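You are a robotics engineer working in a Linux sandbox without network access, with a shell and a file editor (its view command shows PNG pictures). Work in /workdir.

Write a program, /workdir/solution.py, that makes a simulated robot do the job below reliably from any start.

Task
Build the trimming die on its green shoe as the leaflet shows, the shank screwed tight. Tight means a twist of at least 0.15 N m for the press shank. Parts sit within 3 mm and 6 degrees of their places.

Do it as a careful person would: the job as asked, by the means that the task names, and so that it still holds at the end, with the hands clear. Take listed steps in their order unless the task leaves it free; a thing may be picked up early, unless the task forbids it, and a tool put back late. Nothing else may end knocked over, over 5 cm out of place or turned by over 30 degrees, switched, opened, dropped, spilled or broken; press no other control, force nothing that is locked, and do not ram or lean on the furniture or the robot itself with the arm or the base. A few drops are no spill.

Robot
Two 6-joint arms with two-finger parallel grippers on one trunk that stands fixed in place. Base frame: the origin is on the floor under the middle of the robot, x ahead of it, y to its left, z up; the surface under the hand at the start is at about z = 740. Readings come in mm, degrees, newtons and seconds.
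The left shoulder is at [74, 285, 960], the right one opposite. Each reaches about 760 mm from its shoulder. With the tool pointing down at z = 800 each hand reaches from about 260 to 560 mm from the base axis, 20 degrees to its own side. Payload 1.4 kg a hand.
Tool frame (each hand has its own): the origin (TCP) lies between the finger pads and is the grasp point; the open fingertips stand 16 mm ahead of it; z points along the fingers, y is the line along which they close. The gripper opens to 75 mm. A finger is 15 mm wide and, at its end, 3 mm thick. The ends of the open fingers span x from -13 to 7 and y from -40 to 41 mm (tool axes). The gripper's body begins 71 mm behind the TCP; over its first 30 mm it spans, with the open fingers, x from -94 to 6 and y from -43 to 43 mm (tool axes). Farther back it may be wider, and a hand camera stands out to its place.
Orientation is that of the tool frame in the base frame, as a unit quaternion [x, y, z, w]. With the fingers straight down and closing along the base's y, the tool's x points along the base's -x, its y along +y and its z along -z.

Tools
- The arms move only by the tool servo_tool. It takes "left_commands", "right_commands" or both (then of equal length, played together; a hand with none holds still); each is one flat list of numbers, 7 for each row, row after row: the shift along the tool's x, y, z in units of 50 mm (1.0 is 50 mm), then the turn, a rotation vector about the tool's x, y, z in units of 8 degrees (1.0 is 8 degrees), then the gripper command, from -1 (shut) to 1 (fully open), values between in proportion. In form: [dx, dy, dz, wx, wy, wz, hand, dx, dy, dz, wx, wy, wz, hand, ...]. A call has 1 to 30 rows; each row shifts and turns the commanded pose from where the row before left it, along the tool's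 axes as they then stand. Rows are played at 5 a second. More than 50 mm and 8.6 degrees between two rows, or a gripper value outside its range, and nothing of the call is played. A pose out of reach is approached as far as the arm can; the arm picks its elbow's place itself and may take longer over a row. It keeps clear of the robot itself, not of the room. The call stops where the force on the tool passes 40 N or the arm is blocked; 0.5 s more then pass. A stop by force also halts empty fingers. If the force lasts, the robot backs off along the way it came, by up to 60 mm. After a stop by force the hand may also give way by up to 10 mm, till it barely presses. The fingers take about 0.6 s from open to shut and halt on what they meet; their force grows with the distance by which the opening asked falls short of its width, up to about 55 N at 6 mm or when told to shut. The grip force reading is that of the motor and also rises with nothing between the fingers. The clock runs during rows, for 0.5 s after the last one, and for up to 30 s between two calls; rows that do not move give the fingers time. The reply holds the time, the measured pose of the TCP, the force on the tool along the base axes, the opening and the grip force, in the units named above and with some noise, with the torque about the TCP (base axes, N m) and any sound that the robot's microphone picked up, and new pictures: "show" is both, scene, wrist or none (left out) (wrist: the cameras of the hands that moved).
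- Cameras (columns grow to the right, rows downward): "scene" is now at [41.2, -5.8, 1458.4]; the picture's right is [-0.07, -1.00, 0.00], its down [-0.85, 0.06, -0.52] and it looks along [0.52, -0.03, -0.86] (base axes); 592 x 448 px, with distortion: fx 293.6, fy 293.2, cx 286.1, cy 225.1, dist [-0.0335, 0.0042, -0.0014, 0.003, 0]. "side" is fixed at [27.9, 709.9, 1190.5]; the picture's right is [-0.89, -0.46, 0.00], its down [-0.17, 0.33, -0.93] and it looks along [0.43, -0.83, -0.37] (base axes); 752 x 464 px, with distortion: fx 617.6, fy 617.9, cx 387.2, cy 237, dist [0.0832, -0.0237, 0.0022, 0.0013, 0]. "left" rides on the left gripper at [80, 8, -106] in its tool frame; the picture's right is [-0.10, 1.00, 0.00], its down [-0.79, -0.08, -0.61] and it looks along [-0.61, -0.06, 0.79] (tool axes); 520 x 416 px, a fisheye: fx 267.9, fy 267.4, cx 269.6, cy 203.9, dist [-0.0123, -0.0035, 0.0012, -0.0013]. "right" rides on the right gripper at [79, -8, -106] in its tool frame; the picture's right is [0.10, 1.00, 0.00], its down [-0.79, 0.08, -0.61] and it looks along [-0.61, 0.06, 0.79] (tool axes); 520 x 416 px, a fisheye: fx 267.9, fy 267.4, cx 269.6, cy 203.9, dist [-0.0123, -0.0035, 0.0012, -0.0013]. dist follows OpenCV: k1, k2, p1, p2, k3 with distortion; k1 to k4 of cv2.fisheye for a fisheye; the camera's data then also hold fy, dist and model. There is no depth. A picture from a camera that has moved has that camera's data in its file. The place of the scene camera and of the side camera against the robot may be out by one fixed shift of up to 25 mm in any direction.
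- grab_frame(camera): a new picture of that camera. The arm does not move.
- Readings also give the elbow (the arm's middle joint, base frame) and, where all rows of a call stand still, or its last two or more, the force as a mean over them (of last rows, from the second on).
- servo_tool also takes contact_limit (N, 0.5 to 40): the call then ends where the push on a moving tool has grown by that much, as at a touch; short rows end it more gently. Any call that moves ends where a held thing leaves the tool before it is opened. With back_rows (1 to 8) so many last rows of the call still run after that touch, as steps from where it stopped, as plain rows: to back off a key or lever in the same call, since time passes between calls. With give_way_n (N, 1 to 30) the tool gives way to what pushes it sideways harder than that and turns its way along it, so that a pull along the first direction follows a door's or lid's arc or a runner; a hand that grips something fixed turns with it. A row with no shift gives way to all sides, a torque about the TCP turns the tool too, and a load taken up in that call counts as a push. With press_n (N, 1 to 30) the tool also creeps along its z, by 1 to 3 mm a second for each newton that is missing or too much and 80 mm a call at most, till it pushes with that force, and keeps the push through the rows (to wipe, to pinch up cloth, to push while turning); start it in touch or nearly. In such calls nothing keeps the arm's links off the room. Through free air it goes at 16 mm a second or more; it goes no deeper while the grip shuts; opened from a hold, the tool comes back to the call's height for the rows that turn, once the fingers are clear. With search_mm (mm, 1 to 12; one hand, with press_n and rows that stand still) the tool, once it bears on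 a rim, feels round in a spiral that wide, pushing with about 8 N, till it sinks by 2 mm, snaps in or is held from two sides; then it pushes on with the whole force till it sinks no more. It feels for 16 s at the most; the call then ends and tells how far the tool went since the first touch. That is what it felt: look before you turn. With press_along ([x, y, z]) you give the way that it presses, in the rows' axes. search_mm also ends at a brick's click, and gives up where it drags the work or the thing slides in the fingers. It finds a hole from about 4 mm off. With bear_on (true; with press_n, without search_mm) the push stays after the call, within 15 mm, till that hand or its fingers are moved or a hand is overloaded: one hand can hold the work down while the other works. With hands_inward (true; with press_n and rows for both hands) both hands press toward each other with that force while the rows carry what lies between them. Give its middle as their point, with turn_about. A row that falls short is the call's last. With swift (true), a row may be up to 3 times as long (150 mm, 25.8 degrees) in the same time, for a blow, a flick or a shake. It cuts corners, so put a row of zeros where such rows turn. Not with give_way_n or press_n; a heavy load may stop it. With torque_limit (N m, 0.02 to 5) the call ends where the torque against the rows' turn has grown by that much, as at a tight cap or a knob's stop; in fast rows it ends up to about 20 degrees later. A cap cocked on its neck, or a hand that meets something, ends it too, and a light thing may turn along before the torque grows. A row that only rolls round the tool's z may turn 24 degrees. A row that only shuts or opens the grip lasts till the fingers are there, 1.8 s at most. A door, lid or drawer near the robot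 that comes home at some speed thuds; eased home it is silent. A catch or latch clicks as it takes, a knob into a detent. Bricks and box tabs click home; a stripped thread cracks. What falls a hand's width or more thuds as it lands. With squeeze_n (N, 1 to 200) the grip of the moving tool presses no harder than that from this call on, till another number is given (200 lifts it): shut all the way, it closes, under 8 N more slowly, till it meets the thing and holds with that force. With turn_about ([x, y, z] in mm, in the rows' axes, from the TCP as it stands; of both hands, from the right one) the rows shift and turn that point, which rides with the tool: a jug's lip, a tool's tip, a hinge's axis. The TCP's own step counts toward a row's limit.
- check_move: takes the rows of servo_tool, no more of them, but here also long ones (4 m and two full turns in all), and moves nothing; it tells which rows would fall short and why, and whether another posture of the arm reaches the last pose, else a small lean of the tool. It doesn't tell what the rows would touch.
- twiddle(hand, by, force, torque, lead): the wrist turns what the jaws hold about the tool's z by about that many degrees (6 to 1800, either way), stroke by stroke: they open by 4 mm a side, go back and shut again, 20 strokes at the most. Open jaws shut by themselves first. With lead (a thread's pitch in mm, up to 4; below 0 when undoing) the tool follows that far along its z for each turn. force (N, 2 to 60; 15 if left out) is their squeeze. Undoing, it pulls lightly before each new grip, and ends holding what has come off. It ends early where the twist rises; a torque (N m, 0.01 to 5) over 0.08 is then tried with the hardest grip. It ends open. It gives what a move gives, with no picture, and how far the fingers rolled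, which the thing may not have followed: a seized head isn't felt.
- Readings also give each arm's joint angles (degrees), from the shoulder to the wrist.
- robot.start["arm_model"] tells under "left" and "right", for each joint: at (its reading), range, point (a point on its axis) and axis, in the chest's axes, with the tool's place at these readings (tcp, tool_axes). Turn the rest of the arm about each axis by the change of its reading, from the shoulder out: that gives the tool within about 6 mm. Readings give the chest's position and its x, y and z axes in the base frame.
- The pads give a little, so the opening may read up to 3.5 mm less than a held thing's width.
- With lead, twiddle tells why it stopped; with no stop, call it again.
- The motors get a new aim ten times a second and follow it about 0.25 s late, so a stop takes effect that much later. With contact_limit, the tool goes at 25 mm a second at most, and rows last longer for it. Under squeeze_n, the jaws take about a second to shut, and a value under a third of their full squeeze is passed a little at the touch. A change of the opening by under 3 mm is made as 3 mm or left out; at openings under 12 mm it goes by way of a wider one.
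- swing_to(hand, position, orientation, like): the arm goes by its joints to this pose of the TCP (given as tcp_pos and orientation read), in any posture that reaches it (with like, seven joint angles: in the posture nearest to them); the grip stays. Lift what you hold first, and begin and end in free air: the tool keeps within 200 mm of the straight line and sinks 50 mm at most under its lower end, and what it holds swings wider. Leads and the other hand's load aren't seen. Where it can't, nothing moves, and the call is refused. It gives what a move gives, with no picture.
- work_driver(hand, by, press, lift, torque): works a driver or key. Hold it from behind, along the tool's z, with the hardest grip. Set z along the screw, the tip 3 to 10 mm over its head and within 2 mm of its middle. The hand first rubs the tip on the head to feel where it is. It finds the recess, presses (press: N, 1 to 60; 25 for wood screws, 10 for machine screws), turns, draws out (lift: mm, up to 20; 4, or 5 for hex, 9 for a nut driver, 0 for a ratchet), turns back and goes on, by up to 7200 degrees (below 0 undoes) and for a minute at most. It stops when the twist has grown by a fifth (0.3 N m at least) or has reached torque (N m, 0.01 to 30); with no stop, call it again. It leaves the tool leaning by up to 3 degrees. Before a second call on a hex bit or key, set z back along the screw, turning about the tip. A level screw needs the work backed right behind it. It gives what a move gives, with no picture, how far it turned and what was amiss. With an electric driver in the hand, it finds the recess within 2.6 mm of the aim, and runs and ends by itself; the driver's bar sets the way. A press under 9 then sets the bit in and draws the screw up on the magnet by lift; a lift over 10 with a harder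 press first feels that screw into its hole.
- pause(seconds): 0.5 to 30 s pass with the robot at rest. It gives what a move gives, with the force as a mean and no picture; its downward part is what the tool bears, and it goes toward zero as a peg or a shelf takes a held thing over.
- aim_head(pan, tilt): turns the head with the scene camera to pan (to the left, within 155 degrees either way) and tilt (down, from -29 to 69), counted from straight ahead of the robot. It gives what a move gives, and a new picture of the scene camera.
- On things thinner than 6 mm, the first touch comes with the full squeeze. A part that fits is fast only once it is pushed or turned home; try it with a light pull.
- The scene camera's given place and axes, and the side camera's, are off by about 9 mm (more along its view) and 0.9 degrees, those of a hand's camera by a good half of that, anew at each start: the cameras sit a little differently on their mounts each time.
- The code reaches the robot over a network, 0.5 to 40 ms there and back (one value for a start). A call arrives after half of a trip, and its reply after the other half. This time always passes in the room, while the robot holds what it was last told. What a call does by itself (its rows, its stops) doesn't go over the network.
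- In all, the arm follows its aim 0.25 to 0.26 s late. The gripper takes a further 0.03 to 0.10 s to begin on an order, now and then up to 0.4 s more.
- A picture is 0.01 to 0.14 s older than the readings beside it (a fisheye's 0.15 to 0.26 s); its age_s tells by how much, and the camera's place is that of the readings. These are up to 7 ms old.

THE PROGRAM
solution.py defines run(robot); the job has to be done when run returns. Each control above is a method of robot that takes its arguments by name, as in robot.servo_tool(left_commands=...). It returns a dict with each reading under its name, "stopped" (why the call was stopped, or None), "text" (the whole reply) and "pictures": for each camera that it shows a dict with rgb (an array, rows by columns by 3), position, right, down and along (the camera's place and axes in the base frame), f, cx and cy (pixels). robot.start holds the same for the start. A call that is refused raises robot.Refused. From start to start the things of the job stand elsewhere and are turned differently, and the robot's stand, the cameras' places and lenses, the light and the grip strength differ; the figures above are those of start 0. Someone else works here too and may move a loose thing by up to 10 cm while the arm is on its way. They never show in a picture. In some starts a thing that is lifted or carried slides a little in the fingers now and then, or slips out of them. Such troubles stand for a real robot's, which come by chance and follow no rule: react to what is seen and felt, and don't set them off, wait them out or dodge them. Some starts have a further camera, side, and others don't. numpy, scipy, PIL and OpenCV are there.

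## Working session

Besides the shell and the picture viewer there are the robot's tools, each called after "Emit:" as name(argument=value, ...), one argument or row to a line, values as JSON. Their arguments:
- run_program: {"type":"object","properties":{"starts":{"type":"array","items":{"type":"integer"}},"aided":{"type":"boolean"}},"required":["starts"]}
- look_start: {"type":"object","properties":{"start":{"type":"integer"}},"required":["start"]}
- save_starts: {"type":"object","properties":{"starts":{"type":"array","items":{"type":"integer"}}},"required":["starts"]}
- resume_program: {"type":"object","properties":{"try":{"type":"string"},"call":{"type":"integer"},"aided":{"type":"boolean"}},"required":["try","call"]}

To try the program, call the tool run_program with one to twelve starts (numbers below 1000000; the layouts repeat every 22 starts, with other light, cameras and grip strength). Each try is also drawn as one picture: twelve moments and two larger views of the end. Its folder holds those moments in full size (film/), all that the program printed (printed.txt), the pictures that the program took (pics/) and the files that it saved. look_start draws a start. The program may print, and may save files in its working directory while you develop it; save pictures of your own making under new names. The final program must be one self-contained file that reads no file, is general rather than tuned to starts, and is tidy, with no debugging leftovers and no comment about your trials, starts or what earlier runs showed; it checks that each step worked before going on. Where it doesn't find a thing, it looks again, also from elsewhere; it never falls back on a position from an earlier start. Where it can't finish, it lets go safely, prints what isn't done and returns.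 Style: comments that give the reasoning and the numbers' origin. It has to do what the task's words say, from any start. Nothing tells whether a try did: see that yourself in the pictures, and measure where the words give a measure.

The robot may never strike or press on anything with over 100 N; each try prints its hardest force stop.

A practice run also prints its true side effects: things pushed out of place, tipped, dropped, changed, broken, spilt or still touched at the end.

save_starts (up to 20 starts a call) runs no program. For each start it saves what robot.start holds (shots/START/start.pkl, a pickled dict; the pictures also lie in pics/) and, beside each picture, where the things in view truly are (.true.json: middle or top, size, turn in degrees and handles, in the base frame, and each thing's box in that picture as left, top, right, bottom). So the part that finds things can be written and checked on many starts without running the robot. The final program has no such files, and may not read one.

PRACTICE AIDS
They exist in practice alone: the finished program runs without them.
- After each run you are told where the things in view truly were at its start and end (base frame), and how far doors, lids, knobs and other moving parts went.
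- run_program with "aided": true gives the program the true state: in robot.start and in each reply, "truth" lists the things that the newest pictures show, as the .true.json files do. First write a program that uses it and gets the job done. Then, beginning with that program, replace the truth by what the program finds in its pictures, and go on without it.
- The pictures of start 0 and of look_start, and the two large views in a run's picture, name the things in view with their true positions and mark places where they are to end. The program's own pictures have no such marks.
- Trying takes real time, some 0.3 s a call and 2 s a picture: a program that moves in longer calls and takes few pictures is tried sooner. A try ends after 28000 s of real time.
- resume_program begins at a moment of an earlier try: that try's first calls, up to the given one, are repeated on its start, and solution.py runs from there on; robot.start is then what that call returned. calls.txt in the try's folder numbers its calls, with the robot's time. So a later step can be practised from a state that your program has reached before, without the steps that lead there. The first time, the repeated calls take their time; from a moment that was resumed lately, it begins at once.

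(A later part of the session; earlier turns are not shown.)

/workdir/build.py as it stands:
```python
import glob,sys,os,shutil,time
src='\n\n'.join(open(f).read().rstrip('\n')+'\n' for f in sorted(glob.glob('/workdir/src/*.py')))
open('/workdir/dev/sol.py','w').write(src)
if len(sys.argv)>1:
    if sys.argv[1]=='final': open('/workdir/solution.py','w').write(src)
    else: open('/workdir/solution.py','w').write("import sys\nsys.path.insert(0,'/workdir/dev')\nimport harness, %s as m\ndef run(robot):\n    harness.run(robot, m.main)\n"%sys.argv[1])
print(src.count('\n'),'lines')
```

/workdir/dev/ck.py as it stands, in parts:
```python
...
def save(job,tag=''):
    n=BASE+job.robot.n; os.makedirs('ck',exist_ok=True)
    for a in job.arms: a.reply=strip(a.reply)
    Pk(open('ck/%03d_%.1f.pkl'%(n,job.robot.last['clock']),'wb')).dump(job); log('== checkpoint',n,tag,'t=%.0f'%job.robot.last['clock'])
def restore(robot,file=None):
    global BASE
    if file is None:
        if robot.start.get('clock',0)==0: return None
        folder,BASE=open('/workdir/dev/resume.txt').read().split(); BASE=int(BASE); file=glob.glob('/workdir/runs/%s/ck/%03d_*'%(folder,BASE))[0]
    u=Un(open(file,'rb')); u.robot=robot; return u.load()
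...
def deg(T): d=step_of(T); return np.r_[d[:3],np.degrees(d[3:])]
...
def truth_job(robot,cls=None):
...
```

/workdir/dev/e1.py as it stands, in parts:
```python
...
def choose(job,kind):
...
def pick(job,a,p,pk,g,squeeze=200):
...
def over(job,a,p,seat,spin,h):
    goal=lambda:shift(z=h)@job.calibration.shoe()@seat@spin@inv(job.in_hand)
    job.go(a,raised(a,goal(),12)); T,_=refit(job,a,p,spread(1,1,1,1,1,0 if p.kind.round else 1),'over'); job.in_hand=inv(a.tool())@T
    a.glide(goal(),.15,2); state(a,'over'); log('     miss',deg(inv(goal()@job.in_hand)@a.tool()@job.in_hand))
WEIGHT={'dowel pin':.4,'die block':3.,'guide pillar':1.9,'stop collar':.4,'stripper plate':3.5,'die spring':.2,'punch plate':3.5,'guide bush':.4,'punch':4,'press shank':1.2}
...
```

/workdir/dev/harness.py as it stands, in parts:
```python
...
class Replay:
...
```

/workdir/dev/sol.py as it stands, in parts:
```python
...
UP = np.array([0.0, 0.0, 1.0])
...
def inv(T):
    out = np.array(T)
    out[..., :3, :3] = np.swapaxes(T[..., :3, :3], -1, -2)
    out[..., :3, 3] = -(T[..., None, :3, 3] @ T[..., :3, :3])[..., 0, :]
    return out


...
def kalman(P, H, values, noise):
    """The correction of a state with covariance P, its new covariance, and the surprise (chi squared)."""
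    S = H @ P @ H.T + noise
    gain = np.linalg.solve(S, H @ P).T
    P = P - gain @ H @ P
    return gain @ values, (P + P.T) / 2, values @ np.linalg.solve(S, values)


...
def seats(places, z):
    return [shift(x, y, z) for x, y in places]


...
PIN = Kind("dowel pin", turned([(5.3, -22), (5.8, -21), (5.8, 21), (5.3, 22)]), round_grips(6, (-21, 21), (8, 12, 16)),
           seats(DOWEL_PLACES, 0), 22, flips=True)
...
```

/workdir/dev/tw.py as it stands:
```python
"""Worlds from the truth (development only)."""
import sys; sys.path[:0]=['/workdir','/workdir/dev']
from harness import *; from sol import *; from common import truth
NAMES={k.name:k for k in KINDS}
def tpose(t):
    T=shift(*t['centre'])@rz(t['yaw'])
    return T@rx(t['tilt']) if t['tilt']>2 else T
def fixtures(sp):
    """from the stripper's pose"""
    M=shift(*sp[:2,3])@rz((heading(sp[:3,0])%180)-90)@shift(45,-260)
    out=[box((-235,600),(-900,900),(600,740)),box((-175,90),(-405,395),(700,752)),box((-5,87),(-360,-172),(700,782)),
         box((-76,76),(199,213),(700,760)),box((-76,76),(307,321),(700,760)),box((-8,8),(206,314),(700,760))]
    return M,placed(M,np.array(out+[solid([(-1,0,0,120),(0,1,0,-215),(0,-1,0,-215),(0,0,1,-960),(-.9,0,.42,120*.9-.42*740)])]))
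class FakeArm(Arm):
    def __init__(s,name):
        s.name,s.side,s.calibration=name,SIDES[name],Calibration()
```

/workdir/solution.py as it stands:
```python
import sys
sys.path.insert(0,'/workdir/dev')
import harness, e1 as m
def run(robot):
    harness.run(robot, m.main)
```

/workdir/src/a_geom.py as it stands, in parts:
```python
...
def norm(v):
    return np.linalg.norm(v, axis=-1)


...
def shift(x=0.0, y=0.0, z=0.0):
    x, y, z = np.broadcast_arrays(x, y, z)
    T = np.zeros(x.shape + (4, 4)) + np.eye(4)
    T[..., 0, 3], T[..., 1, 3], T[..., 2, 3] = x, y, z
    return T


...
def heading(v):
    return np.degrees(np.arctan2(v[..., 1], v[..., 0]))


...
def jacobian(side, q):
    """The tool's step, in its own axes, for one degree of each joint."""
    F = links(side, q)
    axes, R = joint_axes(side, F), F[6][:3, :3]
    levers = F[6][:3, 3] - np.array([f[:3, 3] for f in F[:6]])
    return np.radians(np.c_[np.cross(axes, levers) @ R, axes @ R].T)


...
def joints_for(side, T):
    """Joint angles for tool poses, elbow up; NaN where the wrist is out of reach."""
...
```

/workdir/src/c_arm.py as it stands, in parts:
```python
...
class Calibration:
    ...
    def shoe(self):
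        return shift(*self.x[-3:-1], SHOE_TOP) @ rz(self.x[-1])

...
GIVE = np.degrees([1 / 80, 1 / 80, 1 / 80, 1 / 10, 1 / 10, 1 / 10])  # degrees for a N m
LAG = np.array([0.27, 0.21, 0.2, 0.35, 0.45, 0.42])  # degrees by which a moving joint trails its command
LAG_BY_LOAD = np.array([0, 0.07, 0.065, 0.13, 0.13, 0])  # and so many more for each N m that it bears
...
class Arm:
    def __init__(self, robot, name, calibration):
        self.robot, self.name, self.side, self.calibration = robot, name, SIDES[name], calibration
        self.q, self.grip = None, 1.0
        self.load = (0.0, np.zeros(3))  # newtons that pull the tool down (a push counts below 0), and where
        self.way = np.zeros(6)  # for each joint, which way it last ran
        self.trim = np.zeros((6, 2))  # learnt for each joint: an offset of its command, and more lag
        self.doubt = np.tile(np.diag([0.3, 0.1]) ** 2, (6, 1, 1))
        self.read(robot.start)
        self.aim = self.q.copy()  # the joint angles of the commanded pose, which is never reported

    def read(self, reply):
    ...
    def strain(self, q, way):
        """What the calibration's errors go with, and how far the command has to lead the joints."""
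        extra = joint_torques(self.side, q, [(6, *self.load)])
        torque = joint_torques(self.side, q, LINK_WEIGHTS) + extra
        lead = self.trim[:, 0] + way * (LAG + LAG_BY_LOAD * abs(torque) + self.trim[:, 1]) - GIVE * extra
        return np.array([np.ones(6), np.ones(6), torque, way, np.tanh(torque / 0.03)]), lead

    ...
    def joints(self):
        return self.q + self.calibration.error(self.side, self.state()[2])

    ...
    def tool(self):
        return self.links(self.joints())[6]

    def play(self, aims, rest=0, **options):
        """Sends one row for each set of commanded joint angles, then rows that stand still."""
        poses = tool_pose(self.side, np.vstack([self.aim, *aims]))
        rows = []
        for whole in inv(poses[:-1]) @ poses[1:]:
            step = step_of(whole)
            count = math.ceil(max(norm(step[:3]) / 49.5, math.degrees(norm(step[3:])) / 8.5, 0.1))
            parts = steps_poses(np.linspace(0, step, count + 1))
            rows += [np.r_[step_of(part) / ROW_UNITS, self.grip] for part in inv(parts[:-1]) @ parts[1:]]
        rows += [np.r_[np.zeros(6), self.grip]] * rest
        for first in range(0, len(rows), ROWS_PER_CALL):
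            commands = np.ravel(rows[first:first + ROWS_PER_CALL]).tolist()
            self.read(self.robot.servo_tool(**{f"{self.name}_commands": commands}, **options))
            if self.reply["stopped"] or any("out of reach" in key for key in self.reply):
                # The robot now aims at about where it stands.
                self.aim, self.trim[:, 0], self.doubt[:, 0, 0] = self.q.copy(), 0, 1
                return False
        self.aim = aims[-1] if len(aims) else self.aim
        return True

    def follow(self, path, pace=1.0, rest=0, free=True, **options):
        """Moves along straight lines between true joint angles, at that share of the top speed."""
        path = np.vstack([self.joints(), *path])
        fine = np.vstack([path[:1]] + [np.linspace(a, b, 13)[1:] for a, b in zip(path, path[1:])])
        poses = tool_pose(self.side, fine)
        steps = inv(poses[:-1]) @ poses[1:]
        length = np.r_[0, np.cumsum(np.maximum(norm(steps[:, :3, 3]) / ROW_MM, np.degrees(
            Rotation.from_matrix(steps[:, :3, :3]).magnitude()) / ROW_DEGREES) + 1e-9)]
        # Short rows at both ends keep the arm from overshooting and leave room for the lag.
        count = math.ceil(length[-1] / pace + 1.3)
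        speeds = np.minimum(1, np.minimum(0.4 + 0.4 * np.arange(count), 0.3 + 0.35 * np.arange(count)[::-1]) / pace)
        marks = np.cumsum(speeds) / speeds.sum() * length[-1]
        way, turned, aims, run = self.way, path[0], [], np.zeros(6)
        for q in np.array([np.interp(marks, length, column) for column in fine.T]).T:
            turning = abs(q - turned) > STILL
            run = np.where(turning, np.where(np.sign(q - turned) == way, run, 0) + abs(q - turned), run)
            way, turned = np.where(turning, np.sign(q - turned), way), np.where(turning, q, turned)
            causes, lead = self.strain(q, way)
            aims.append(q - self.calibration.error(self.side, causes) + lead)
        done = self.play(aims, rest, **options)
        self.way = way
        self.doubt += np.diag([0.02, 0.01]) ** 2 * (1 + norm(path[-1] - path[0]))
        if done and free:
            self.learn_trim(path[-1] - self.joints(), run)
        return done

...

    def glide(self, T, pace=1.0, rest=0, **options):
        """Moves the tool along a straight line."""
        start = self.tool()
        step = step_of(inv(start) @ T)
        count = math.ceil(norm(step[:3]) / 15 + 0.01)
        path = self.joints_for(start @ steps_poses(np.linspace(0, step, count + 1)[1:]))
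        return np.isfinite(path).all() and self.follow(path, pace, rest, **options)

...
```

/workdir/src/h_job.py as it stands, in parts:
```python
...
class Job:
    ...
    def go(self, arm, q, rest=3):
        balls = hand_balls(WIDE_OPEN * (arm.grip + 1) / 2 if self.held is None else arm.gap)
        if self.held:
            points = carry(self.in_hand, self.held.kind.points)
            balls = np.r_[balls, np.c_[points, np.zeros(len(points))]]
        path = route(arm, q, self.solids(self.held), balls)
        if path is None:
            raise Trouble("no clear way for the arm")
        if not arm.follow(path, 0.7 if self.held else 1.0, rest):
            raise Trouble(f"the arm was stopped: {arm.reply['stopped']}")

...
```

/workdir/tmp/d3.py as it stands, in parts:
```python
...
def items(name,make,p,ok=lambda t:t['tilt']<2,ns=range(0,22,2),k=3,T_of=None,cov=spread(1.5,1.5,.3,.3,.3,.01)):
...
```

```bash
cd /workdir && cut -c1-170 runs/013_start13/log.txt | grep -v -E "^   (near|at|shut|lifted|over t|up) " | head -130
```

```text
== checkpoint 39 calibrated t=85
pick dowel pin left at [394.  11. 774.] grip [ 0.  0. 20.] pitch 0 q [ 47.66  47.59  81.06  51.47  89.51 -73.34]
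   hover pic 1 shoe 0.73 147 True part [0.54] [ 1.12  0.26 -1.1   0.07 -0.09  0.  ] sd [0.53 0.4  0.78 0.21 0.29 0.  ]
     miss [-0.64 -1.87  1.09  0.09 -0.02  0.18]
     miss [-0.21  0.02  1.13  0.06  0.1   0.33]
     in hand [ 0.23  0.24  1.09  0.11 -0.22  0.3 ]
     miss [ 1.67 -3.99  3.37  0.85  0.3   0.03]
   held pic 2 shoe 0.69 148 True part [0.71] [ 1.22 -0.52 -1.06  0.34  1.41  0.  ] sd [0.64 0.39 0.88 0.26 0.38 0.  ]
     in hand [ 1.45 -0.28  0.04  0.45  1.2   0.3 ]
   over pic 3 shoe 0.67 192 True part [0.52] [ 0.2  -0.07 -0.16 -0.24  0.58  0.  ] sd [0.53 0.38 0.67 0.26 0.31 0.  ]
     miss [-0.37 -2.23 -0.64 -0.28  0.22  0.15]
   push  4.0 t 114.0 left [ 1.05 -0.34 15.39  0.39 -0.3   0.11] F [ 1.  -0.4  4.1] [ 0.06 -0.03 -0.01] 
   push  4.0 t 115.3 left [ 0.99 -0.36 13.36  0.34 -0.02  0.3 ] F [-0.7  0.9  5.2] [0.06 0.01 0.01] 
   push  4.0 t 116.6 left [ 1.39 -0.63 13.05  0.19  0.44  0.21] F [ 1.9 -0.6  8.4] [0.12 0.02 0.02] 
   push  6.0 t 118.0 left [ 1.29 -0.96 11.34 -0.03  0.4  -0.03] F [0.1 0.1 9.3] [-0.01  0.06  0.03] 
   push  6.0 t 119.3 left [ 1.17 -0.92 11.12 -0.06  0.41 -0.04] F [ 0.3 -0.5  8.6] [ 0.03  0.1  -0.01] 
   push  9.0 t 120.6 left [ 0.77 -1.11  9.99 -0.16  0.33 -0.13] F [ 0.2  1.3 10.3] [-0.06  0.06  0.04] 
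   push  9.0 t 121.9 left [ 0.78 -1.16  9.78 -0.18  0.33 -0.14] F [ 0.2  1.  11.8] [-0.02  0.13  0.02] 
   push 13.5 t 123.2 left [ 1.07 -1.46  5.18 -0.37  0.18 -0.23] F [ 0.4  0.4 14. ] [0.03 0.15 0.  ] 
   push 13.5 t 124.6 left [ 0.94 -1.48  1.45 -0.27  0.08  0.13] F [-0.7  1.  13.2] [ 0.    0.12 -0.03] 
   push 13.5 t 125.7 left [ 0.99 -1.52  1.19 -0.26  0.07  0.14] F [-1.   1.4 13.7] [-0.07  0.09 -0.07] 
   push 20.2 t 126.8 left [ 0.42 -1.47 -0.62 -0.16  0.1   0.17] F [ 0.6  0.5 19.8] [-0.16  0.23 -0.01] 
   push 20.2 t 128.0 left [ 0.42 -1.45 -0.92 -0.19  0.1   0.17] F [ 0.9  1.5 20.2] [-0.18  0.22 -0.05] 
   push 30.4 t 128.8 left [ 0.43 -3.32  2.08 -0.8   0.6   0.47] F [ 2.5 -0.4  4.5] [0.03 0.07 0.02] stopped in row 2 (left hand): the force on the tool passed its limit a
   push  0.0 t 130.3 left [ 1.73 -0.22 -2.18  0.11  0.15  0.56] F [ 2.8 -0.7 -3.2] [-0.06  0.   -0.04] 
   probe 0 aim-q [ 1.55 -1.51  0.35 -0.55 -2.34 -0.  ] tau [ 2.07  0.91  1.6   1.04 -0.49 -0.19] F [5.9 1.6 0.6]
   probe 0 aim-q [-1.32 -1.32 -0.18 -0.17 -1.44  0.12] tau [-0.78 -0.73  0.13  0.48  0.13 -0.05] F [ 1.2 -2.6 -2.4]
   probe 3 aim-q [ 0.23 -1.31 -0.17  3.32 -1.26 -0.16] tau [ 1.55 -0.08  0.83  0.85 -0.58 -0.09] F [ 4.5  1.3 -1.5]
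   probe 3 aim-q [ 0.18 -1.21 -0.28 -3.99 -1.53 -0.16] tau [ 0.83  1.05  0.4  -0.2  -0.17 -0.04] F [0.2 1.8 2.8]
   probe 4 aim-q [-0.2  -1.16 -0.22 -0.26  1.15 -0.15] tau [ 0.12  0.88  0.64  0.13  0.17 -0.03] F [ 0.7 -0.1  1.9]
   probe 4 aim-q [ 0.4  -1.25 -0.35 -0.02 -4.67 -0.07] tau [ 1.3  -1.77 -1.31 -0.32 -0.68  0.06] F [ 0.1  3.2 -3.7]
   probe 5 aim-q [ 0.3  -1.24 -0.29 -0.38 -1.15  0.95] tau [ 0.34 -0.27 -0.18  0.01 -0.16  0.07] F [ 0.2  0.9 -0.7]
   probe 5 aim-q [ 0.24 -1.22 -0.27  0.22 -1.24 -0.98] tau [ 0.58 -0.26 -0.12  0.   -0.13 -0.08] F [ 0.6  0.9 -0.6]
   open t 143.8 tool [453.22  65.21 802.06] F [ 1.6  0.8 -0.1] Tq [ 0.08  0.   -0.04] gap 25.7 aim-q [-0.08 -0.97  0.31 -0.05 -0.58  0.45]  [('stops so far', '1, the hard
   after pic 4 shoe 0.71 197 True part [0.55] [-0.48  0.82  2.9  -0.36 -0.78  0.  ] sd [0.57 0.48 0.88 0.56 0.7  0.  ]
== checkpoint 77 pin t=146
pick dowel pin right at [ 386. -122.  774.] grip [-4.7   0.   22.47] pitch 36 q [ 36.05  23.74 125.97   4.98 116.1   43.13]
   hover pic 5 shoe 0.73 227 True part [0.41] [-0.   -0.21  0.82  0.23 -0.59  0.  ] sd [0.67 0.4  0.54 0.2  0.35 0.  ]
     miss [ 0.45  1.38 -0.38 -0.02 -0.06  0.  ]
     miss [ 2.91  0.39 -0.14  0.1   0.45 -0.16]
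     in hand [ 2.16 -1.04  1.69 -0.02 -0.33 -0.07]
     miss [-2.02  2.32  0.06 -0.61 -0.36  0.31]
   held pic 6 shoe 0.72 228 True part [0.57] [ 0.33  1.27  0.01 -0.8   0.02 -0.  ] sd [0.67 0.4  0.47 0.35 0.61 0.  ]
     in hand [ 2.5   0.23  1.7  -0.82 -0.31 -0.07]
   over pic 7 shoe 0.74 222 True part [0.54] [ 1.37  0.33 -0.26  0.38  0.17  0.  ] sd [0.56 0.38 0.42 0.33 0.57 0.  ]
     miss [ 0.17 -1.96  0.5  -0.1   0.1  -0.26]
   push  4.0 t 167.8 left [-2.14 -2.15 22.21 -0.21  0.33  0.04] F [-0.7  0.   7.4] [-0.08  0.01 -0.03] 
   push  4.0 t 169.1 left [-2.01 -1.84 22.22 -0.28  0.26  0.06] F [-1.4  0.6  7. ] [-0.04  0.04 -0.04] 
   push  6.0 t 170.4 left [-1.83 -1.99 22.27 -0.27  0.15  0.03] F [-0.8 -0.2  9.7] [-0.04 -0.01 -0.04] 
   push  9.0 t 171.8 left [-1.31 -2.26 22.56 -0.28 -0.19  0.1 ] F [-3.3 -1.  13.3] [-0.08 -0.07 -0.04] 
   push 13.5 t 173.1 left [-1.97 -2.59 22.37 -0.38 -0.17  0.16] F [-1.3  0.4 17.5] [ 0.   -0.11 -0.04] 
   push 20.2 t 174.4 left [-5.22 -3.13 20.38 -0.55  0.27  0.21] F [-1.1 -1.1 22. ] [ 0.06 -0.15 -0.02] 
   push 20.2 t 175.8 left [-5.36 -3.28 20.5  -0.53 -0.01  0.22] F [ 0.5 -0.7 22.6] [ 0.03 -0.2   0.02] 
   push 30.4 t 177.3 left [-7.42 -4.01 16.02 -0.7   0.45  0.24] F [-0.3  0.  31.8] [ 0.14 -0.37 -0.02] 
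   push 30.4 t 178.8 left [-7.29 -4.35 15.72 -0.71  0.35  0.21] F [-2.2 -0.8 35.3] [ 0.1  -0.38 -0.02] 
   push 36.0 t 180.0 left [12.13 -1.29 33.39 -0.12 -4.99  0.06] F [-1.2 -1.5  1.8] [0.03 0.02 0.  ] stopped in row 4 (right hand): the force on the tool passed its limit 
   push  0.0 t 181.7 left [-0.13 -2.94 22.23 -0.5  -1.56 -0.03] F [ 2.9  1.3 -0.3] [ 0.08 -0.03  0.02] 
   probe 0 aim-q [ 0.24 -1.54  0.81 -4.03  0.22  0.09] tau [ 0.39  0.18  0.78  0.53 -0.11  0.05] F [ 2.5  0.8 -0.4]
   probe 0 aim-q [-0.14 -1.52  0.55 -3.55  0.35  0.3 ] tau [-0.32 -0.13  0.65  0.53  0.14 -0.07] F [ 1.9  2.1 -1.2]
   probe 3 aim-q [ 0.36 -1.31  0.85 -1.54 -0.15  0.39] tau [ 0.38  0.15  0.93  0.66 -0.1   0.02] F [ 3.   1.1 -0.7]
   probe 3 aim-q [ 0.05 -1.27  0.63 -4.86 -0.15  0.28] tau [-0.13  0.61  0.93  0.49  0.04  0.02] F [1.5 1.3 0.8]
   probe 4 aim-q [ 0.14 -1.27  0.36 -4.14  0.56  0.28] tau [ 0.26 -0.17  0.1   0.11 -0.06  0.02] F [ 1.   0.  -0.6]
   probe 4 aim-q [ 0.08 -1.28  0.4  -4.02 -0.57  0.28] tau [-0.25  0.31  0.5   0.29  0.08 -0.05] F [0.5 1.1 0.3]
   probe 5 aim-q [ 0.15 -1.3   0.47 -4.14  0.84  0.68] tau [ 0.7  -0.22 -0.13 -0.   -0.21  0.06] F [ 0.9 -1.2 -0.6]
   probe 5 aim-q [ 0.07 -1.25  0.49 -4.24  0.34 -0.13] tau [ 0.18 -0.39  0.28  0.32  0.   -0.03] F [ 1.9  0.9 -1.5]
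   open t 195.1 tool [439.57 -27.34 821.11] F [1.5 0.3 0.2] Tq [ 0.02 -0.03 -0.01] gap 26.0 aim-q [ 0.04 -0.73  0.64 -3.69  0.46  0.28]  [('stops so far', '2, the hardest
   after pic 8 shoe 0.72 195 True part [0.25] [ 2.41  1.52 -1.14  0.49 -0.25  0.  ] sd [0.63 0.79 0.77 0.75 0.65 0.  ]
== checkpoint 111 pin t=197
pick dowel pin right at [ 277. -265.  762.] grip [-4.7   0.   22.47] pitch 36 q [ -7.4   11.41 145.83  24.06  53.79 -91.74]
   hover pic 9 shoe 0.67 188 True part [0.5] [ 0.62 -0.22  0.22 -0.04 -0.58 -0.  ] sd [0.7  0.4  0.61 0.2  0.35 0.  ]
     miss [-0.51  5.01 -9.93  0.38  0.42 -0.03]
     miss [ 4.73  4.6  -4.03  0.31  0.13  0.13]
     in hand [ 6.03 -3.55 -0.46  0.39 -0.14  0.29]
     miss [-1.28 -6.07 -4.96  0.59  0.09  0.39]
   held pic 10 shoe 0.64 209 True part [0.33] [-0.2  -0.05  1.03 -1.09  0.33  0.  ] sd [0.68 0.39 0.45 0.24 0.64 0.  ]
     in hand [ 5.82 -3.61  0.56 -0.7   0.18  0.29]
   over pic 11 shoe 0.32 192 False part [0.62] [-0.23  3.15 -0.03  1.54  1.   -0.  ] sd [0.52 0.38 0.4  0.34 0.48 0.  ]
     miss [-47.76 -47.65 -28.98  -8.06  10.36  -5.84]
   push  4.0 t 220.3 left [-39.9  -52.57  -5.74   0.1   -2.46   0.73] F [ -2.1 -11.4  10.2] [-0.16  0.02 -0.08] 
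   push  4.0 t 221.6 left [-40.93 -53.83  -6.56  -0.06  -1.87   0.25] F [ -6.9 -17.4  14.4] [ 0.02 -0.07  0.1 ] 
   push  6.0 t 222.9 left [-40.97 -54.    -6.51  -0.35  -1.65  -0.03] F [ -6.7 -16.8  15.8] [ 0.01 -0.1   0.09] 
   push  9.0 t 224.3 left [-40.58 -54.74  -9.16   1.76  -1.79  -0.15] F [ -5.9 -11.8  16.3] [-0.25 -0.19 -0.08] 
   push  9.0 t 225.6 left [-39.81 -56.69  -9.11   0.23  -1.91   0.53] F [ -5.3 -15.8  18.1] [ 0.08 -0.03 -0.02] 
   push 13.5 t 226.9 left [-39.7  -56.65  -9.15  -0.16  -1.88   0.28] F [ -5.9 -15.2  23.8] [-0.03 -0.18  0.  ] 
   push 20.2 t 228.4 left [-42.29 -56.87 -13.71  -0.37  -1.38  -0.41] F [ -4.  -14.4  27.6] [ 0.03 -0.29 -0.02] 
   push 20.2 t 229.8 left [-39.5  -55.97 -13.84   2.82  -2.44   0.19] F [-4.6 -9.9 27.1] [-0.13 -0.38 -0.06] 
   push 30.4 t 230.9 left [-30.88 -62.04  -2.54   1.42  -5.47  -0.7 ] F [ 0.  -0.7  2. ] [ 0.   -0.07 -0.04] stopped in row 3 (right hand): the force on the tool passed i
   push  0.0 t 232.6 left [-37.04 -61.18  -9.13   0.05  -4.28  -0.06] F [ 2.6 -1.9 -0.4] [-0.04 -0.08 -0.06] 
   open t 234.1 tool [492.29 -92.26 793.15] F [ 3.7 -3.3  1. ] Tq [ 0.06  0.03 -0.01] gap 25.4 aim-q [ 1.67 -1.53  0.71 -3.2  -2.33  0.3 ]  [('stops so far', '3, the hard
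   after pic 12 shoe 0.68 192 True part [0.18] [0. 0. 0. 0. 0. 0.] sd [1.   1.   4.   0.99 0.99 0.  ]
== checkpoint 134 pin t=236
pick dowel pin right at [ 272. -343.  762.] grip [-4.7   0.   22.47] pitch 36 q [-27.52   8.44 149.66  18.9   53.89 -84.46]
   hover pic 13 shoe 0.53 105 True part [0.4] [-0.67 -0.46  1.15 -0.25 -0.12  0.  ] sd [0.7  0.4  0.55 0.25 0.39 0.  ]
     miss [-4.34 -2.57  5.41  0.58 -0.37 -1.4 ]
     miss [ 7.76  1.06 -2.06  0.53  1.44 -0.32]
     in hand [ 8.76 -0.28  3.21  0.8  -1.44  0.11]
     miss [ 0.13 -9.34 -6.81  0.85  1.43 -0.55]
   held pic 14 shoe 0.38 40 False part [0.43] [-0.96  0.2   0.37 -0.85 -2.07  0.  ] sd [0.66 0.41 0.47 0.52 0.57 0.  ]
     in hand [ 7.8  -0.09  3.56 -0.04 -3.52  0.08]
   over pic 15 shoe 0.65 138 True part [0.45] [ 1.34 -0.21 -0.11  0.62  0.39 -0.  ] sd [0.57 0.39 0.42 0.46 0.55 0.  ]
     miss [-1.5  -0.67 -3.88  0.6  -0.02 -0.71]
   push  4.0 t 255.4 left [ 2.    0.47 17.49 -0.23 -1.43 -0.27] F [1.7 0.3 6.8] [-0.01 -0.03 -0.01] 
   push  4.0 t 256.7 left [ 1.69  3.82 15.6   1.01 -0.87  0.68] F [-3.2 -4.3  7.1] [ 0.02 -0.13 -0.07] 
   push  4.0 t 258.0 left [ 2.11  1.38 15.63 -0.12 -1.02  0.11] F [-3.9 -4.1  5.6] [ 0.05 -0.04  0.04] 
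   push  6.0 t 259.3 left [ 1.8   3.65 15.59  1.19 -0.74  0.77] F [-1.6 -2.5  9.5] [-0.04 -0.14 -0.07] 
   push  9.0 t 260.7 left [ 2.18  0.97 15.44 -0.01 -0.91  0.2 ] F [-2.1 -2.2 10.7] [ 0.07 -0.14  0.01] 
   push 13.5 t 262.0 left [ 0.33  0.64 10.62 -0.92 -0.81 -0.02] F [ 0.1  1.  14.2] [ 0.11 -0.17  0.01] 
   push 13.5 t 263.3 left [ 0.52  3.59  6.54  0.71 -0.83  0.78] F [-1.6 -3.2 14.8] [ 0.09 -0.27 -0.04] 
   push 13.5 t 264.6 left [ 0.33  0.63  5.37 -0.67 -1.14  0.04] F [-0.1 -1.2 14.1] [ 0.13 -0.21 -0.02] 
   push 13.5 t 266.0 left [-0.05  3.5   2.75  1.01 -0.95  0.86] F [-0.5 -2.1 14.4] [ 0.05 -0.26  0.01] 
   push 13.5 t 267.3 left [ 0.37  0.69  0.82 -0.2  -1.36  0.14] F [-1.1 -3.1 13.1] [ 0.17 -0.21  0.01] 
   push 13.5 t 268.6 left [-0.27  3.46 -0.24  0.9  -1.15  0.79] F [-0.9 -2.1 14.2] [ 0.09 -0.3  -0.02] 
   push 13.5 t 269.9 left [ 0.04  0.7  -2.28 -0.39 -1.6  -0.1 ] F [-2.2 -3.  13.8] [ 0.2  -0.22  0.04] 
   push 13.5 t 271.2 left [-0.4   3.34 -2.6   0.54 -1.5   0.5 ] F [-0.9 -2.2 14.6] [-0.01 -0.32 -0.08] 
   push 20.2 t 272.8 left [-1.91  0.28 -4.24 -0.36 -1.38  0.  ] F [ 0.5 -1.7 19.9] [ 0.32 -0.12  0.07] 
   push 20.2 t 274.1 left [-2.47  3.07 -4.35  0.45 -1.43  0.58] F [ 1.6 -0.1 19.9] [ 0.   -0.36 -0.11] 
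   push 30.4 t 276.1 left [ 8.52  0.73  5.16  0.25 -4.34 -0.14] F [-2.4 -1.2  5.1] [-0.01  0.12 -0.01] stopped in row 5 (right hand): the arm was blocked (hand on somethi
   push  0.0 t 277.9 left [ 2.46 -0.02 -1.06 -0.41 -2.82 -0.31] F [ 2.7  1.7 -0.8] [ 0.05 -0.03  0.07] 
   open t 279.4 tool [494.99  61.45 801.98] F [3.3 2.3 1.4] Tq [ 0.09 -0.03  0.05] gap 25.7 aim-q [ 0.08 -1.2   0.41 -0.84  0.86  0.29]  [('stops so far', '4, the hardest
   after pic 16 shoe 0.74 136 True part [0.51] [-0.1   0.56 -0.74 -1.7  -1.18  0.  ] sd [0.55 0.75 0.62 0.64 0.56 0.  ]
== checkpoint 164 pin t=281
```

```bash
cd /workdir
python3 - <<'E'
s=open('src/c_arm.py').read()
s=s.replace('''        self.trim = np.zeros((6, 2))  # learnt for each joint: an offset of its command, and more lag
        self.doubt = np.tile(np.diag([0.3, 0.1]) ** 2, (6, 1, 1))
''','''        self.lag = LAG.copy()
        self.doubt = np.tile(np.diag([0.3, 0.08]) ** 2, (6, 1, 1))  # covariance of each joint's aim and lag
''')
s=s.replace("lead = self.trim[:, 0] + way * (LAG + LAG_BY_LOAD * abs(torque) + self.trim[:, 1]) - GIVE * extra","lead = way * (self.lag + LAG_BY_LOAD * abs(torque)) - GIVE * extra")
s=s.replace('''                # The robot now aims at about where it stands.
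                self.aim, self.trim[:, 0], self.doubt[:, 0, 0] = self.q.copy(), 0, 1
                return False
''','''                self.stop = self.reply["stopped"] or "out of reach"
                self.read(self.robot.pause(seconds=1.0))
                self.aim, self.doubt[:, 0, 0] = self.q.copy(), 9  # the robot now aims near where it stands
                return False
''')
a=s.index("        self.doubt += np.diag"); b=s.index("    def glide")
s=s[:a]+'''        self.doubt += np.diag([0.02, 0.003]) ** 2 * (1 + norm(path[-1] - path[0]))
        if done and free and rest:
            self.learn_lead(path[-1] - self.joints(), run > 0.5)
        return done

    def learn_lead(self, miss, ran):
        """In free air a joint that has run some way ends on its mark, and any other within its lag of it."""
        for j in range(6):
            H, noise = ([1, self.way[j]], 0.2) if ran[j] else ([1, 0], 0.7)
            if abs(miss[j]) > 1.5:
                self.doubt[j, 0, 0] += miss[j] ** 2
            change, self.doubt[j], _ = kalman(self.doubt[j], np.array([H]), miss[[j]], noise ** 2)
            self.aim[j] -= change[0]
            self.lag[j] += change[1]

'''+s[b:]
s=s.replace("self.q, self.grip = None, 1.0","self.q, self.grip, self.stop = None, 1.0, None")
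s=s.replace("self.aim = aims[-1] if len(aims) else self.aim","self.aim = np.array(aims[-1]) if len(aims) else self.aim")
open('src/c_arm.py','w').write(s)
s=open('src/h_job.py').read()
s=s.replace("{arm.reply['stopped']}","{arm.stop}")
open('src/h_job.py','w').write(s)
E
cat > dev/e2.py <<'E'
from e1 import *
def left_of(job,a,goal): return deg(inv(goal@job.in_hand)@a.tool()@job.in_hand)
def main(robot):
    job=restore(robot) or truth_job(robot); save(job,'calibrated')
    job.parts.remove([p for p in job.parts if p.kind is PIN and p.T[1,3]>0][0])
    c,g,a,p,pk,put,seat=choose(job,PIN); pick(job,a,p,pk,g); spin=PIN.spins[put.costs[g].argmin()]
    over(job,a,p,seat,spin,22+4); goal=job.calibration.shoe()@seat@spin@inv(job.in_hand); w=WEIGHT['dowel pin']; rng=np.random.default_rng(0); save(job,'over')
    log('spin',heading((job.calibration.shoe()@seat@spin)[:3,0]))
    for i in range(45):
        off=rng.uniform(-2.5,2.5,2); at=lambda z:shift(z=z)@goal@job.in_hand@shift(*off)@inv(job.in_hand)
        a.load=(w,job.in_hand[:3,3]); a.glide(at(26),.2,1,free=i==0); e0=left_of(job,a,goal)
        a.glide(at(17),.1,2,free=False); e=left_of(job,a,goal)
        log('peck',off,'hover',e0[:3],'land',e[:3],'F',a.force)
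    down=(a.tool()[:3,:3].T@-UP).tolist()
    for i in range(6):
        off=3*np.array([np.cos(i*1.05),np.sin(i*1.05)]); at=lambda z:shift(z=z)@goal@job.in_hand@shift(*off)@inv(job.in_hand)
        a.glide(at(40),.3,2); a.glide(at(45),.3,2); a.glide(at(24),.2,2); e0=left_of(job,a,goal); t=a.reply['clock']
        a.play([],3,press_n=6,search_mm=4,press_along=down); log('search from',e0[:3],'to',left_of(job,a,goal),'F',a.force,'dt %.1f'%(a.reply['clock']-t),a.stop,[(k,v) for k,v in a.reply.items() if not any(w in k for w in('left_','right_','clock','text','pict','chest','head','allow'))])
        a.load=(w-a.force[2],job.in_hand[:3,3]); a.aim=a.q+a.strain(a.q,a.way)[1]; a.doubt[:,0,0]=4; a.load=(w,job.in_hand[:3,3])
        a.glide(shift(z=20)@a.tool(),.2,2); log('   out',left_of(job,a,goal))
E
python3 build.py e2
```

```text
1218 lines
```

Emit:
run_program(
  starts=[13],
)

```text
start 13: the program ran to its end; ended at 383 s after 169 calls; force stops 0; side effects: die dowel0 is still touched; picture: runs/014_start13/film.png
truly, at the start (base frame, mm): die shoe middle [480.0, 30.0, 768.0], turned -90.0 degrees; dowel pin middle [386.0, -122.0, 774.0], turned 107.0 degrees; dowel pin middle [277.0, -265.0, 762.0], turned -36.0 degrees; dowel pin middle [272.0, -343.0, 762.0], turned 178.0 degrees; dowel pin middle [394.0, 11.0, 774.0], turned 74.0 degrees; die block middle [316.0, 392.0, 761.0], turned -95.0 degrees; guide pillar middle [546.0, -185.0, 819.0], turned -90.0 degrees; stop collar middle [273.0, -308.0, 752.0], turned 78.0 degrees; die spring middle [352.0, -71.0, 766.0], turned -12.0 degrees; guide bush middle [310.0, 0.0, 761.0], turned -16.0 degrees; die block middle [310.0, 229.0, 761.0], turned -29.0 degrees; guide pillar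 middle [546.0, -285.0, 819.0], turned -90.0 degrees; stop collar middle [443.0, -274.0, 764.0], turned -144.0 degrees; die spring middle [337.0, -391.0, 754.0], turned 35.0 degrees; guide bush middle [430.0, -345.0, 761.0], turned -105.0 degrees; stripper plate middle [435.0, 290.0, 764.0], turned -90.0 degrees
truly, at the end (base frame, mm): die shoe middle [481.0, 31.0, 768.0], turned -90.0 degrees; dowel pin middle [458.0, -8.0, 800.0], turned 154.0 degrees; dowel pin middle [277.0, -265.0, 762.0], turned -36.0 degrees; dowel pin middle [272.0, -343.0, 762.0], turned 178.0 degrees; dowel pin middle [394.0, 11.0, 774.0], turned 74.0 degrees; die block middle [317.0, 392.0, 761.0], turned -95.0 degrees; guide pillar middle [547.0, -185.0, 819.0], turned -90.0 degrees; stop collar middle [273.0, -308.0, 752.0], turned 78.0 degrees; die spring middle [352.0, -71.0, 766.0], turned -12.0 degrees; guide bush middle [310.0, 0.0, 761.0], turned -16.0 degrees; die block middle [310.0, 229.0, 761.0], turned -29.0 degrees; guide pillar middle [547.0, -285.0, 819.0], turned -90.0 degrees; stop collar middle [443.0, -274.0, 764.0], turned -144.0 degrees; die spring middle [337.0, -391.0, 754.0], turned 35.0 degrees; guide bush middle [430.0, -345.0, 761.0], turned -105.0 degrees; stripper plate middle [435.0, 290.0, 764.0], turned -90.0 degrees
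calls 169 clock 382.7 cpu 3
```

```bash
cd /workdir && cut -c1-330 runs/014_start13/log.txt | grep -v -E "^   (near|at|shut|lifted|over t|up) " | head -130
```

```text
== checkpoint 39 calibrated t=85
pick dowel pin right at [ 386. -122.  774.] grip [-4.7   0.   22.47] pitch 36 q [ 36.09  23.8  125.85   5.07 116.14  43.16]
   hover pic 1 shoe 0.72 244 True part [0.44] [ 0.45  0.19  0.41  0.19 -0.46  0.  ] sd [0.65 0.4  0.53 0.22 0.34 0.  ]
     miss [ 0.27  0.36 -0.59 -0.12  0.04 -0.4 ]
     miss [-0.12  0.16 -0.52 -0.03 -0.02  0.2 ]
     in hand [-0.1  -0.2  -0.41 -0.19  0.12  0.14]
     miss [ 0.56 -0.5   0.77  0.25  0.01  0.28]
   held pic 2 shoe 0.71 244 True part [0.57] [-0.73  0.39  0.64 -0.06  0.1  -0.  ] sd [0.65 0.39 0.46 0.34 0.58 0.  ]
     in hand [-0.83  0.2   0.23 -0.25  0.22  0.14]
   over pic 3 shoe 0.73 244 True part [0.46] [ 1.71  0.51 -0.67 -1.29 -1.73 -0.  ] sd [0.53 0.38 0.41 0.37 0.51 0.  ]
     miss [-0.79  0.48 -1.02  0.11  0.25  0.53]
== checkpoint 49 over t=102
spin 30.028214415072895
peck [ 0.68 -1.15] hover [-0.24 -0.91 25.07] land [ 2.14 -0.9  19.4 ] F [-0.3 -0.1  2.2]
peck [-2.3  -2.42] hover [ 1.52 -1.35 19.81] land [ 1.42 -1.33 19.49] F [ 2.1  3.9 -0.6]
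peck [1.57 2.06] hover [ 3.5   2.33 25.66] land [ 6.27  3.97 21.98] F [-0.5  1.   0.9]
peck [0.53 1.15] hover [ 1.26  0.21 25.58] land [ 2.48  0.4  19.18] F [-0.4 -0.7  2.7]
peck [0.22 2.18] hover [ 2.25  0.54 20.03] land [ 1.92  0.94 19.6 ] F [-0.4  0.4  1.4]
peck [ 1.58 -2.49] hover [ 2.96 -0.98 24.12] land [ 5.67 -1.46 22.05] F [-0.2 -0.5  0.9]
peck [ 1.79 -2.33] hover [ 1.89 -1.93 24.96] land [ 3.82 -1.68 21.5 ] F [-0.8 -0.4  1.8]
peck [ 1.15 -1.62] hover [ 1.67 -1.41 25.67] land [ 2.06 -0.82 19.33] F [-0.9 -0.7  2.5]
peck [1.82 0.21] hover [ 0.32 -0.83 22.04] land [ 3.6  -0.71 20.96] F [-3.1 -0.7  1.8]
peck [-1.   -0.39] hover [-2.48  0.96 23.  ] land [ 1.59  0.29 19.19] F [ 0.  -0.5  0.9]
peck [-2.36 -1.88] hover [ 0.98  0.05 19.62] land [ 0.99 -0.05 19.3 ] F [ 3.7  2.7 -2.2]
peck [0.85 0.74] hover [ 2.13  0.36 27.24] land [ 2.48  0.41 19.88] F [0.7 0.4 1.1]
peck [ 0.58 -0.58] hover [ 1.69  0.47 24.92] land [ 2.41  0.37 19.3 ] F [-0.9 -1.4  2.6]
peck [2.49 2.4 ] hover [ 2.84  2.08 24.17] land [ 7.09  2.85 22.17] F [-1.  -0.7  0.9]
peck [0.93 0.75] hover [ 0.9   1.47 24.69] land [ 1.9   0.43 19.07] F [-1.1 -0.2  2. ]
peck [ 0.94 -0.56] hover [ 1.23 -0.43 24.36] land [ 3.72 -1.06 21.25] F [-0.6  0.3  2.1]
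peck [-1.82  1.11] hover [ 0.21  0.4  26.04] land [ 1.32  0.7  19.38] F [-1.   0.2  3.1]
peck [ 0.13 -0.95] hover [ 2.71 -0.04 25.82] land [ 2.89 -0.69 19.72] F [-1.9  0.1  2.4]
peck [-0.07  1.95] hover [ 2.3   1.03 28.06] land [ 1.92  0.89 19.26] F [-0.6 -0.3  2. ]
peck [ 2.17 -0.71] hover [ 3.18  0.18 25.28] land [ 6.42  0.11 21.9 ] F [-1.   0.5  1.1]
peck [ 0.36 -0.89] hover [ 1.27 -2.16 24.76] land [ 2.24 -0.04 19.15] F [-1.  -1.2  3.3]
peck [ 0.47 -0.81] hover [ 2.49 -0.24 19.6 ] land [ 2.17 -0.4  19.09] F [-0.2 -0.8  2.5]
peck [-0.54  1.95] hover [ 2.32 -0.08 19.8 ] land [ 2.08  0.04 19.33] F [4.  0.8 0.7]
peck [-1.36  0.62] hover [ 2.32 -0.16 19.71] land [ 2.2   0.13 19.58] F [ 5.3  1.9 -1.2]
peck [-2.08  1.66] hover [-0.08  0.2  25.21] land [ 1.31  1.3  20.03] F [-1.2 -0.1  1.9]
peck [ 1.44 -1.3 ] hover [ 1.19 -1.82 24.2 ] land [ 2.42 -0.73 19.15] F [-1.  -1.1  2.9]
peck [ 1.88 -2.21] hover [ 4.68 -2.8  27.45] land [ 8.11 -2.82 22.02] F [ 0.8 -0.2  1.8]
peck [-0.82 -1.75] hover [ 1.28 -2.3  25.96] land [ 1.91 -0.94 19.33] F [ 0.3 -0.2  1.1]
peck [-0.25  1.48] hover [ 0.41  0.42 23.08] land [ 1.99  0.77 19.27] F [-1.8 -1.5  2. ]
peck [-1.35 -2.24] hover [-0.69 -1.34 22.75] land [ 2.25 -3.1  21.94] F [1.1 0.4 2.4]
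peck [-0.48 -1.51] hover [-0.36 -2.38 24.12] land [ 5.23 -1.38 21.74] F [ 1.2 -0.1  2.3]
peck [-2.05  0.4 ] hover [-0.68 -0.74 25.77] land [ 1.15  0.21 19.35] F [ 0.4 -0.3  1.9]
peck [-1.01  0.86] hover [ 0.49 -0.29 23.21] land [ 2.31  0.06 19.16] F [-0.2  0.2  2.1]
peck [-1.5   2.21] hover [ 2.36  0.04 19.76] land [ 1.96  0.29 19.14] F [ 4.1  2.3 -1.6]
peck [-0.67 -1.97] hover [ 0.84 -1.34 25.62] land [ 4.28 -2.46 21.74] F [-0.6 -0.2  2.4]
peck [0.65 2.14] hover [ 1.78  1.18 24.84] land [ 2.12  0.87 19.21] F [-0.6 -0.1  2.4]
peck [-0.3   2.27] hover [ 2.34  0.91 19.84] land [ 2.25  0.93 19.44] F [ 2.9  1.5 -1. ]
peck [-0.   -0.37] hover [ 2.67 -0.21 26.89] land [ 2.8  -0.45 19.53] F [-1.4  0.5  1.7]
peck [0.6  2.48] hover [ 2.41  0.8  24.6 ] land [ 6.43  3.1  21.84] F [1.2 0.6 1.3]
peck [ 2.24 -0.2 ] hover [ 3.2   0.27 26.54] land [ 4.3  -0.9  21.31] F [-2.4 -1.7  3. ]
peck [ 1.29 -0.01] hover [ 0.49  0.53 23.65] land [ 1.81  0.05 18.92] F [-1.4 -1.   2.1]
peck [0.15 1.43] hover [ 1.69  0.13 19.18] land [ 1.79  0.42 19.07] F [ 2.9  1.5 -0.2]
peck [-0.43  1.17] hover [ 1.9   0.32 19.47] land [ 1.68  0.35 19.1 ] F [ 1.8  1.1 -1.2]
peck [1.06 2.16] hover [ 1.9   0.47 19.51] land [ 2.    0.57 19.29] F [-1.6 -1.5  1.4]
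peck [-1.93  1.15] hover [ 1.28  0.47 19.49] land [ 1.33  0.6  19.28] F [ 2.1  1.3 -2.1]
search from [ 2.2   1.52 23.47] to [ 3.36 -3.01 15.23  0.93  0.34  0.13] F [-0.1  1.1  6.5] dt 17.5 None [('stopped', None), ('the right tool went since the first touch', [1.1, -1.8, -5.5])]
   out [ 4.14 -3.03 17.15  1.16 -0.24  0.28]
search from [ 0.75  2.1  22.97] to [ 2.98  0.29 15.42  0.21 -0.75  0.22] F [-1.9 -2.7  8.2] dt 17.7 None [('stopped', None), ('the right tool went since the first touch', [0.8, -0.6, -3.3])]
   out [21.53  2.64 59.67  0.64 -7.23  0.08]
search from [ 0.32  2.67 25.26] to [ 3.39 -1.09 15.57  1.39 -1.44 -0.4 ] F [0.1 1.7 7.6] dt 17.9 None [('stopped', None), ('the right tool went since the first touch', [1.0, -1.2, -3.3])]
   out [ 4.66 -0.98 17.97  1.55 -2.2  -0.26]
search from [-0.5  -0.55 27.17] to [ 2.92  3.33 14.1  -0.13 -2.72 -0.19] F [-5.3 -6.3  9. ] dt 18.2 None [('stopped', None), ('the right tool went since the first touch', [-0.3, 0.5, -3.9])]
   out [ 4.79  3.24 16.88 -0.01 -3.11 -0.33]
search from [-1.99 -0.98 21.92] to [ 3.8  -2.08 14.79  2.48 -2.18  0.22] F [-0.6  1.4  8. ] dt 17.7 None [('stopped', None), ('the right tool went since the first touch', [0.6, -1.1, -3.8])]
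   out [ 4.84 -1.91 17.44  2.58 -2.56  0.12]
search from [ 2.64 -1.6  24.8 ] to [ 5.08 -2.15 14.96  2.31 -0.41  1.21] F [-1.6  1.5  8.6] dt 17.7 None [('stopped', None), ('the right tool went since the first touch', [1.2, -0.7, -3.6])]
   out [ 6.39 -2.15 18.14  2.29 -1.42  1.54]
```

```bash
cd /workdir/runs/014_start13 && cat > /workdir/tmp/r1.py <<'E'
import sys; sys.path[:0]=['/workdir/dev']
import harness; harness.LOG=open('/dev/null','w')
from ck import *; import e2, ck
robot=Replay('.',49); job=restore(robot,glob.glob('ck/049*')[0]); a=job.arms[1]; p=job.held
seat=PIN.seats[np.argmin([norm((job.calibration.shoe()@s)[:2,3]-(a.tool()@job.in_hand)[:2,3]) for s in PIN.seats])]
spin=PIN.spins[np.argmin([abs(heading((job.calibration.shoe()@seat@s)[:3,0])-30) for s in PIN.spins])]
goal=job.calibration.shoe()@seat@spin@inv(job.in_hand); rng=np.random.default_rng(0)
print('lag',a.lag); 
for i in range(32):
    off=rng.uniform(-2.5,2.5,2); at=lambda z:shift(z=z)@goal@job.in_hand@shift(*off)@inv(job.in_hand); s=''
    for z,pace,rest in ((26,.2,1),(17,.1,2)):
        q0=a.joints(); a.glide(at(z),pace,rest,free=i==0 and z==26); w=a.joints_for(at(z)); s+=' want %s got %s lead %s'%((w-q0)[1:4],(a.joints()-q0)[1:4],(a.aim-a.q)[1:4])
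    if i in(2,5,6,13,19,26,29,30): print(s)
print(jacobian(a.side,a.q)[:3].T@a.tool()[:3,:3].T@rz(30)[:3,:3])
E
python3 /workdir/tmp/r1.py
```

```text
lag [0.22 0.18 0.21 0.29 0.52 0.46]
 want [-0.22 -1.61  2.45] got [-0.14 -1.42  1.66] lead [-1.09 -0.82  0.94] want [ 0.87  0.51 -0.87] got [ 0.54  0.36 -1.56] lead [1.06 0.59 0.05]
 want [-0.64 -0.7   1.61] got [-0.26 -0.77  1.12] lead [-1.38 -0.56  0.64] want [ 0.58  0.77 -1.17] got [ 0.21  0.58 -1.62] lead [ 1.09  0.63 -0.19]
 want [-0.55 -0.58  2.14] got [-0.39 -0.59  2.03] lead [-1.16 -0.62  0.26] want [ 0.8   0.71 -1.54] got [ 0.3   0.72 -1.72] lead [ 1.23  0.43 -0.47]
 want [-0.3  -1.51  2.4 ] got [-0.22 -1.04  1.57] lead [-1.08 -1.11  0.99] want [ 0.88  0.22 -0.82] got [ 0.44  0.25 -1.65] lead [1.17 0.42 0.19]
 want [-0.45 -1.19  2.03] got [-0.33 -1.08  1.55] lead [-1.12 -0.73  0.63] want [ 0.84  0.6  -1.17] got [ 0.55  0.28 -1.53] lead [ 1.02  0.76 -0.29]
 want [-0.73 -0.63  1.56] got [-0.57 -1.12  1.54] lead [-1.16 -0.15  0.17] want [ 0.8   1.18 -1.64] got [ 0.81  0.34 -1.8 ] lead [ 0.71  1.29 -0.48]
 want [-1.05 -0.25  1.87] got [-0.59 -0.16  1.28] lead [-1.45 -0.72  0.74] want [ 0.51  0.61 -1.07] got [ 0.13  0.39 -1.31] lead [ 1.11  0.67 -0.4 ]
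 want [-0.4  -0.78  2.04] got [-0.22 -0.58  1.61] lead [-1.18 -0.83  0.57] want [ 0.79  0.5  -1.24] got [ 0.56  0.3  -2.12] lead [0.95 0.65 0.23]
[[-0.89  8.48  0.21]
 [-2.17 -0.06 -8.25]
 [-5.94 -0.57 -5.65]
 [-3.85 -0.42 -1.78]
 [ 0.28 -2.89  0.03]
 [ 0.01  0.77  0.02]]
```

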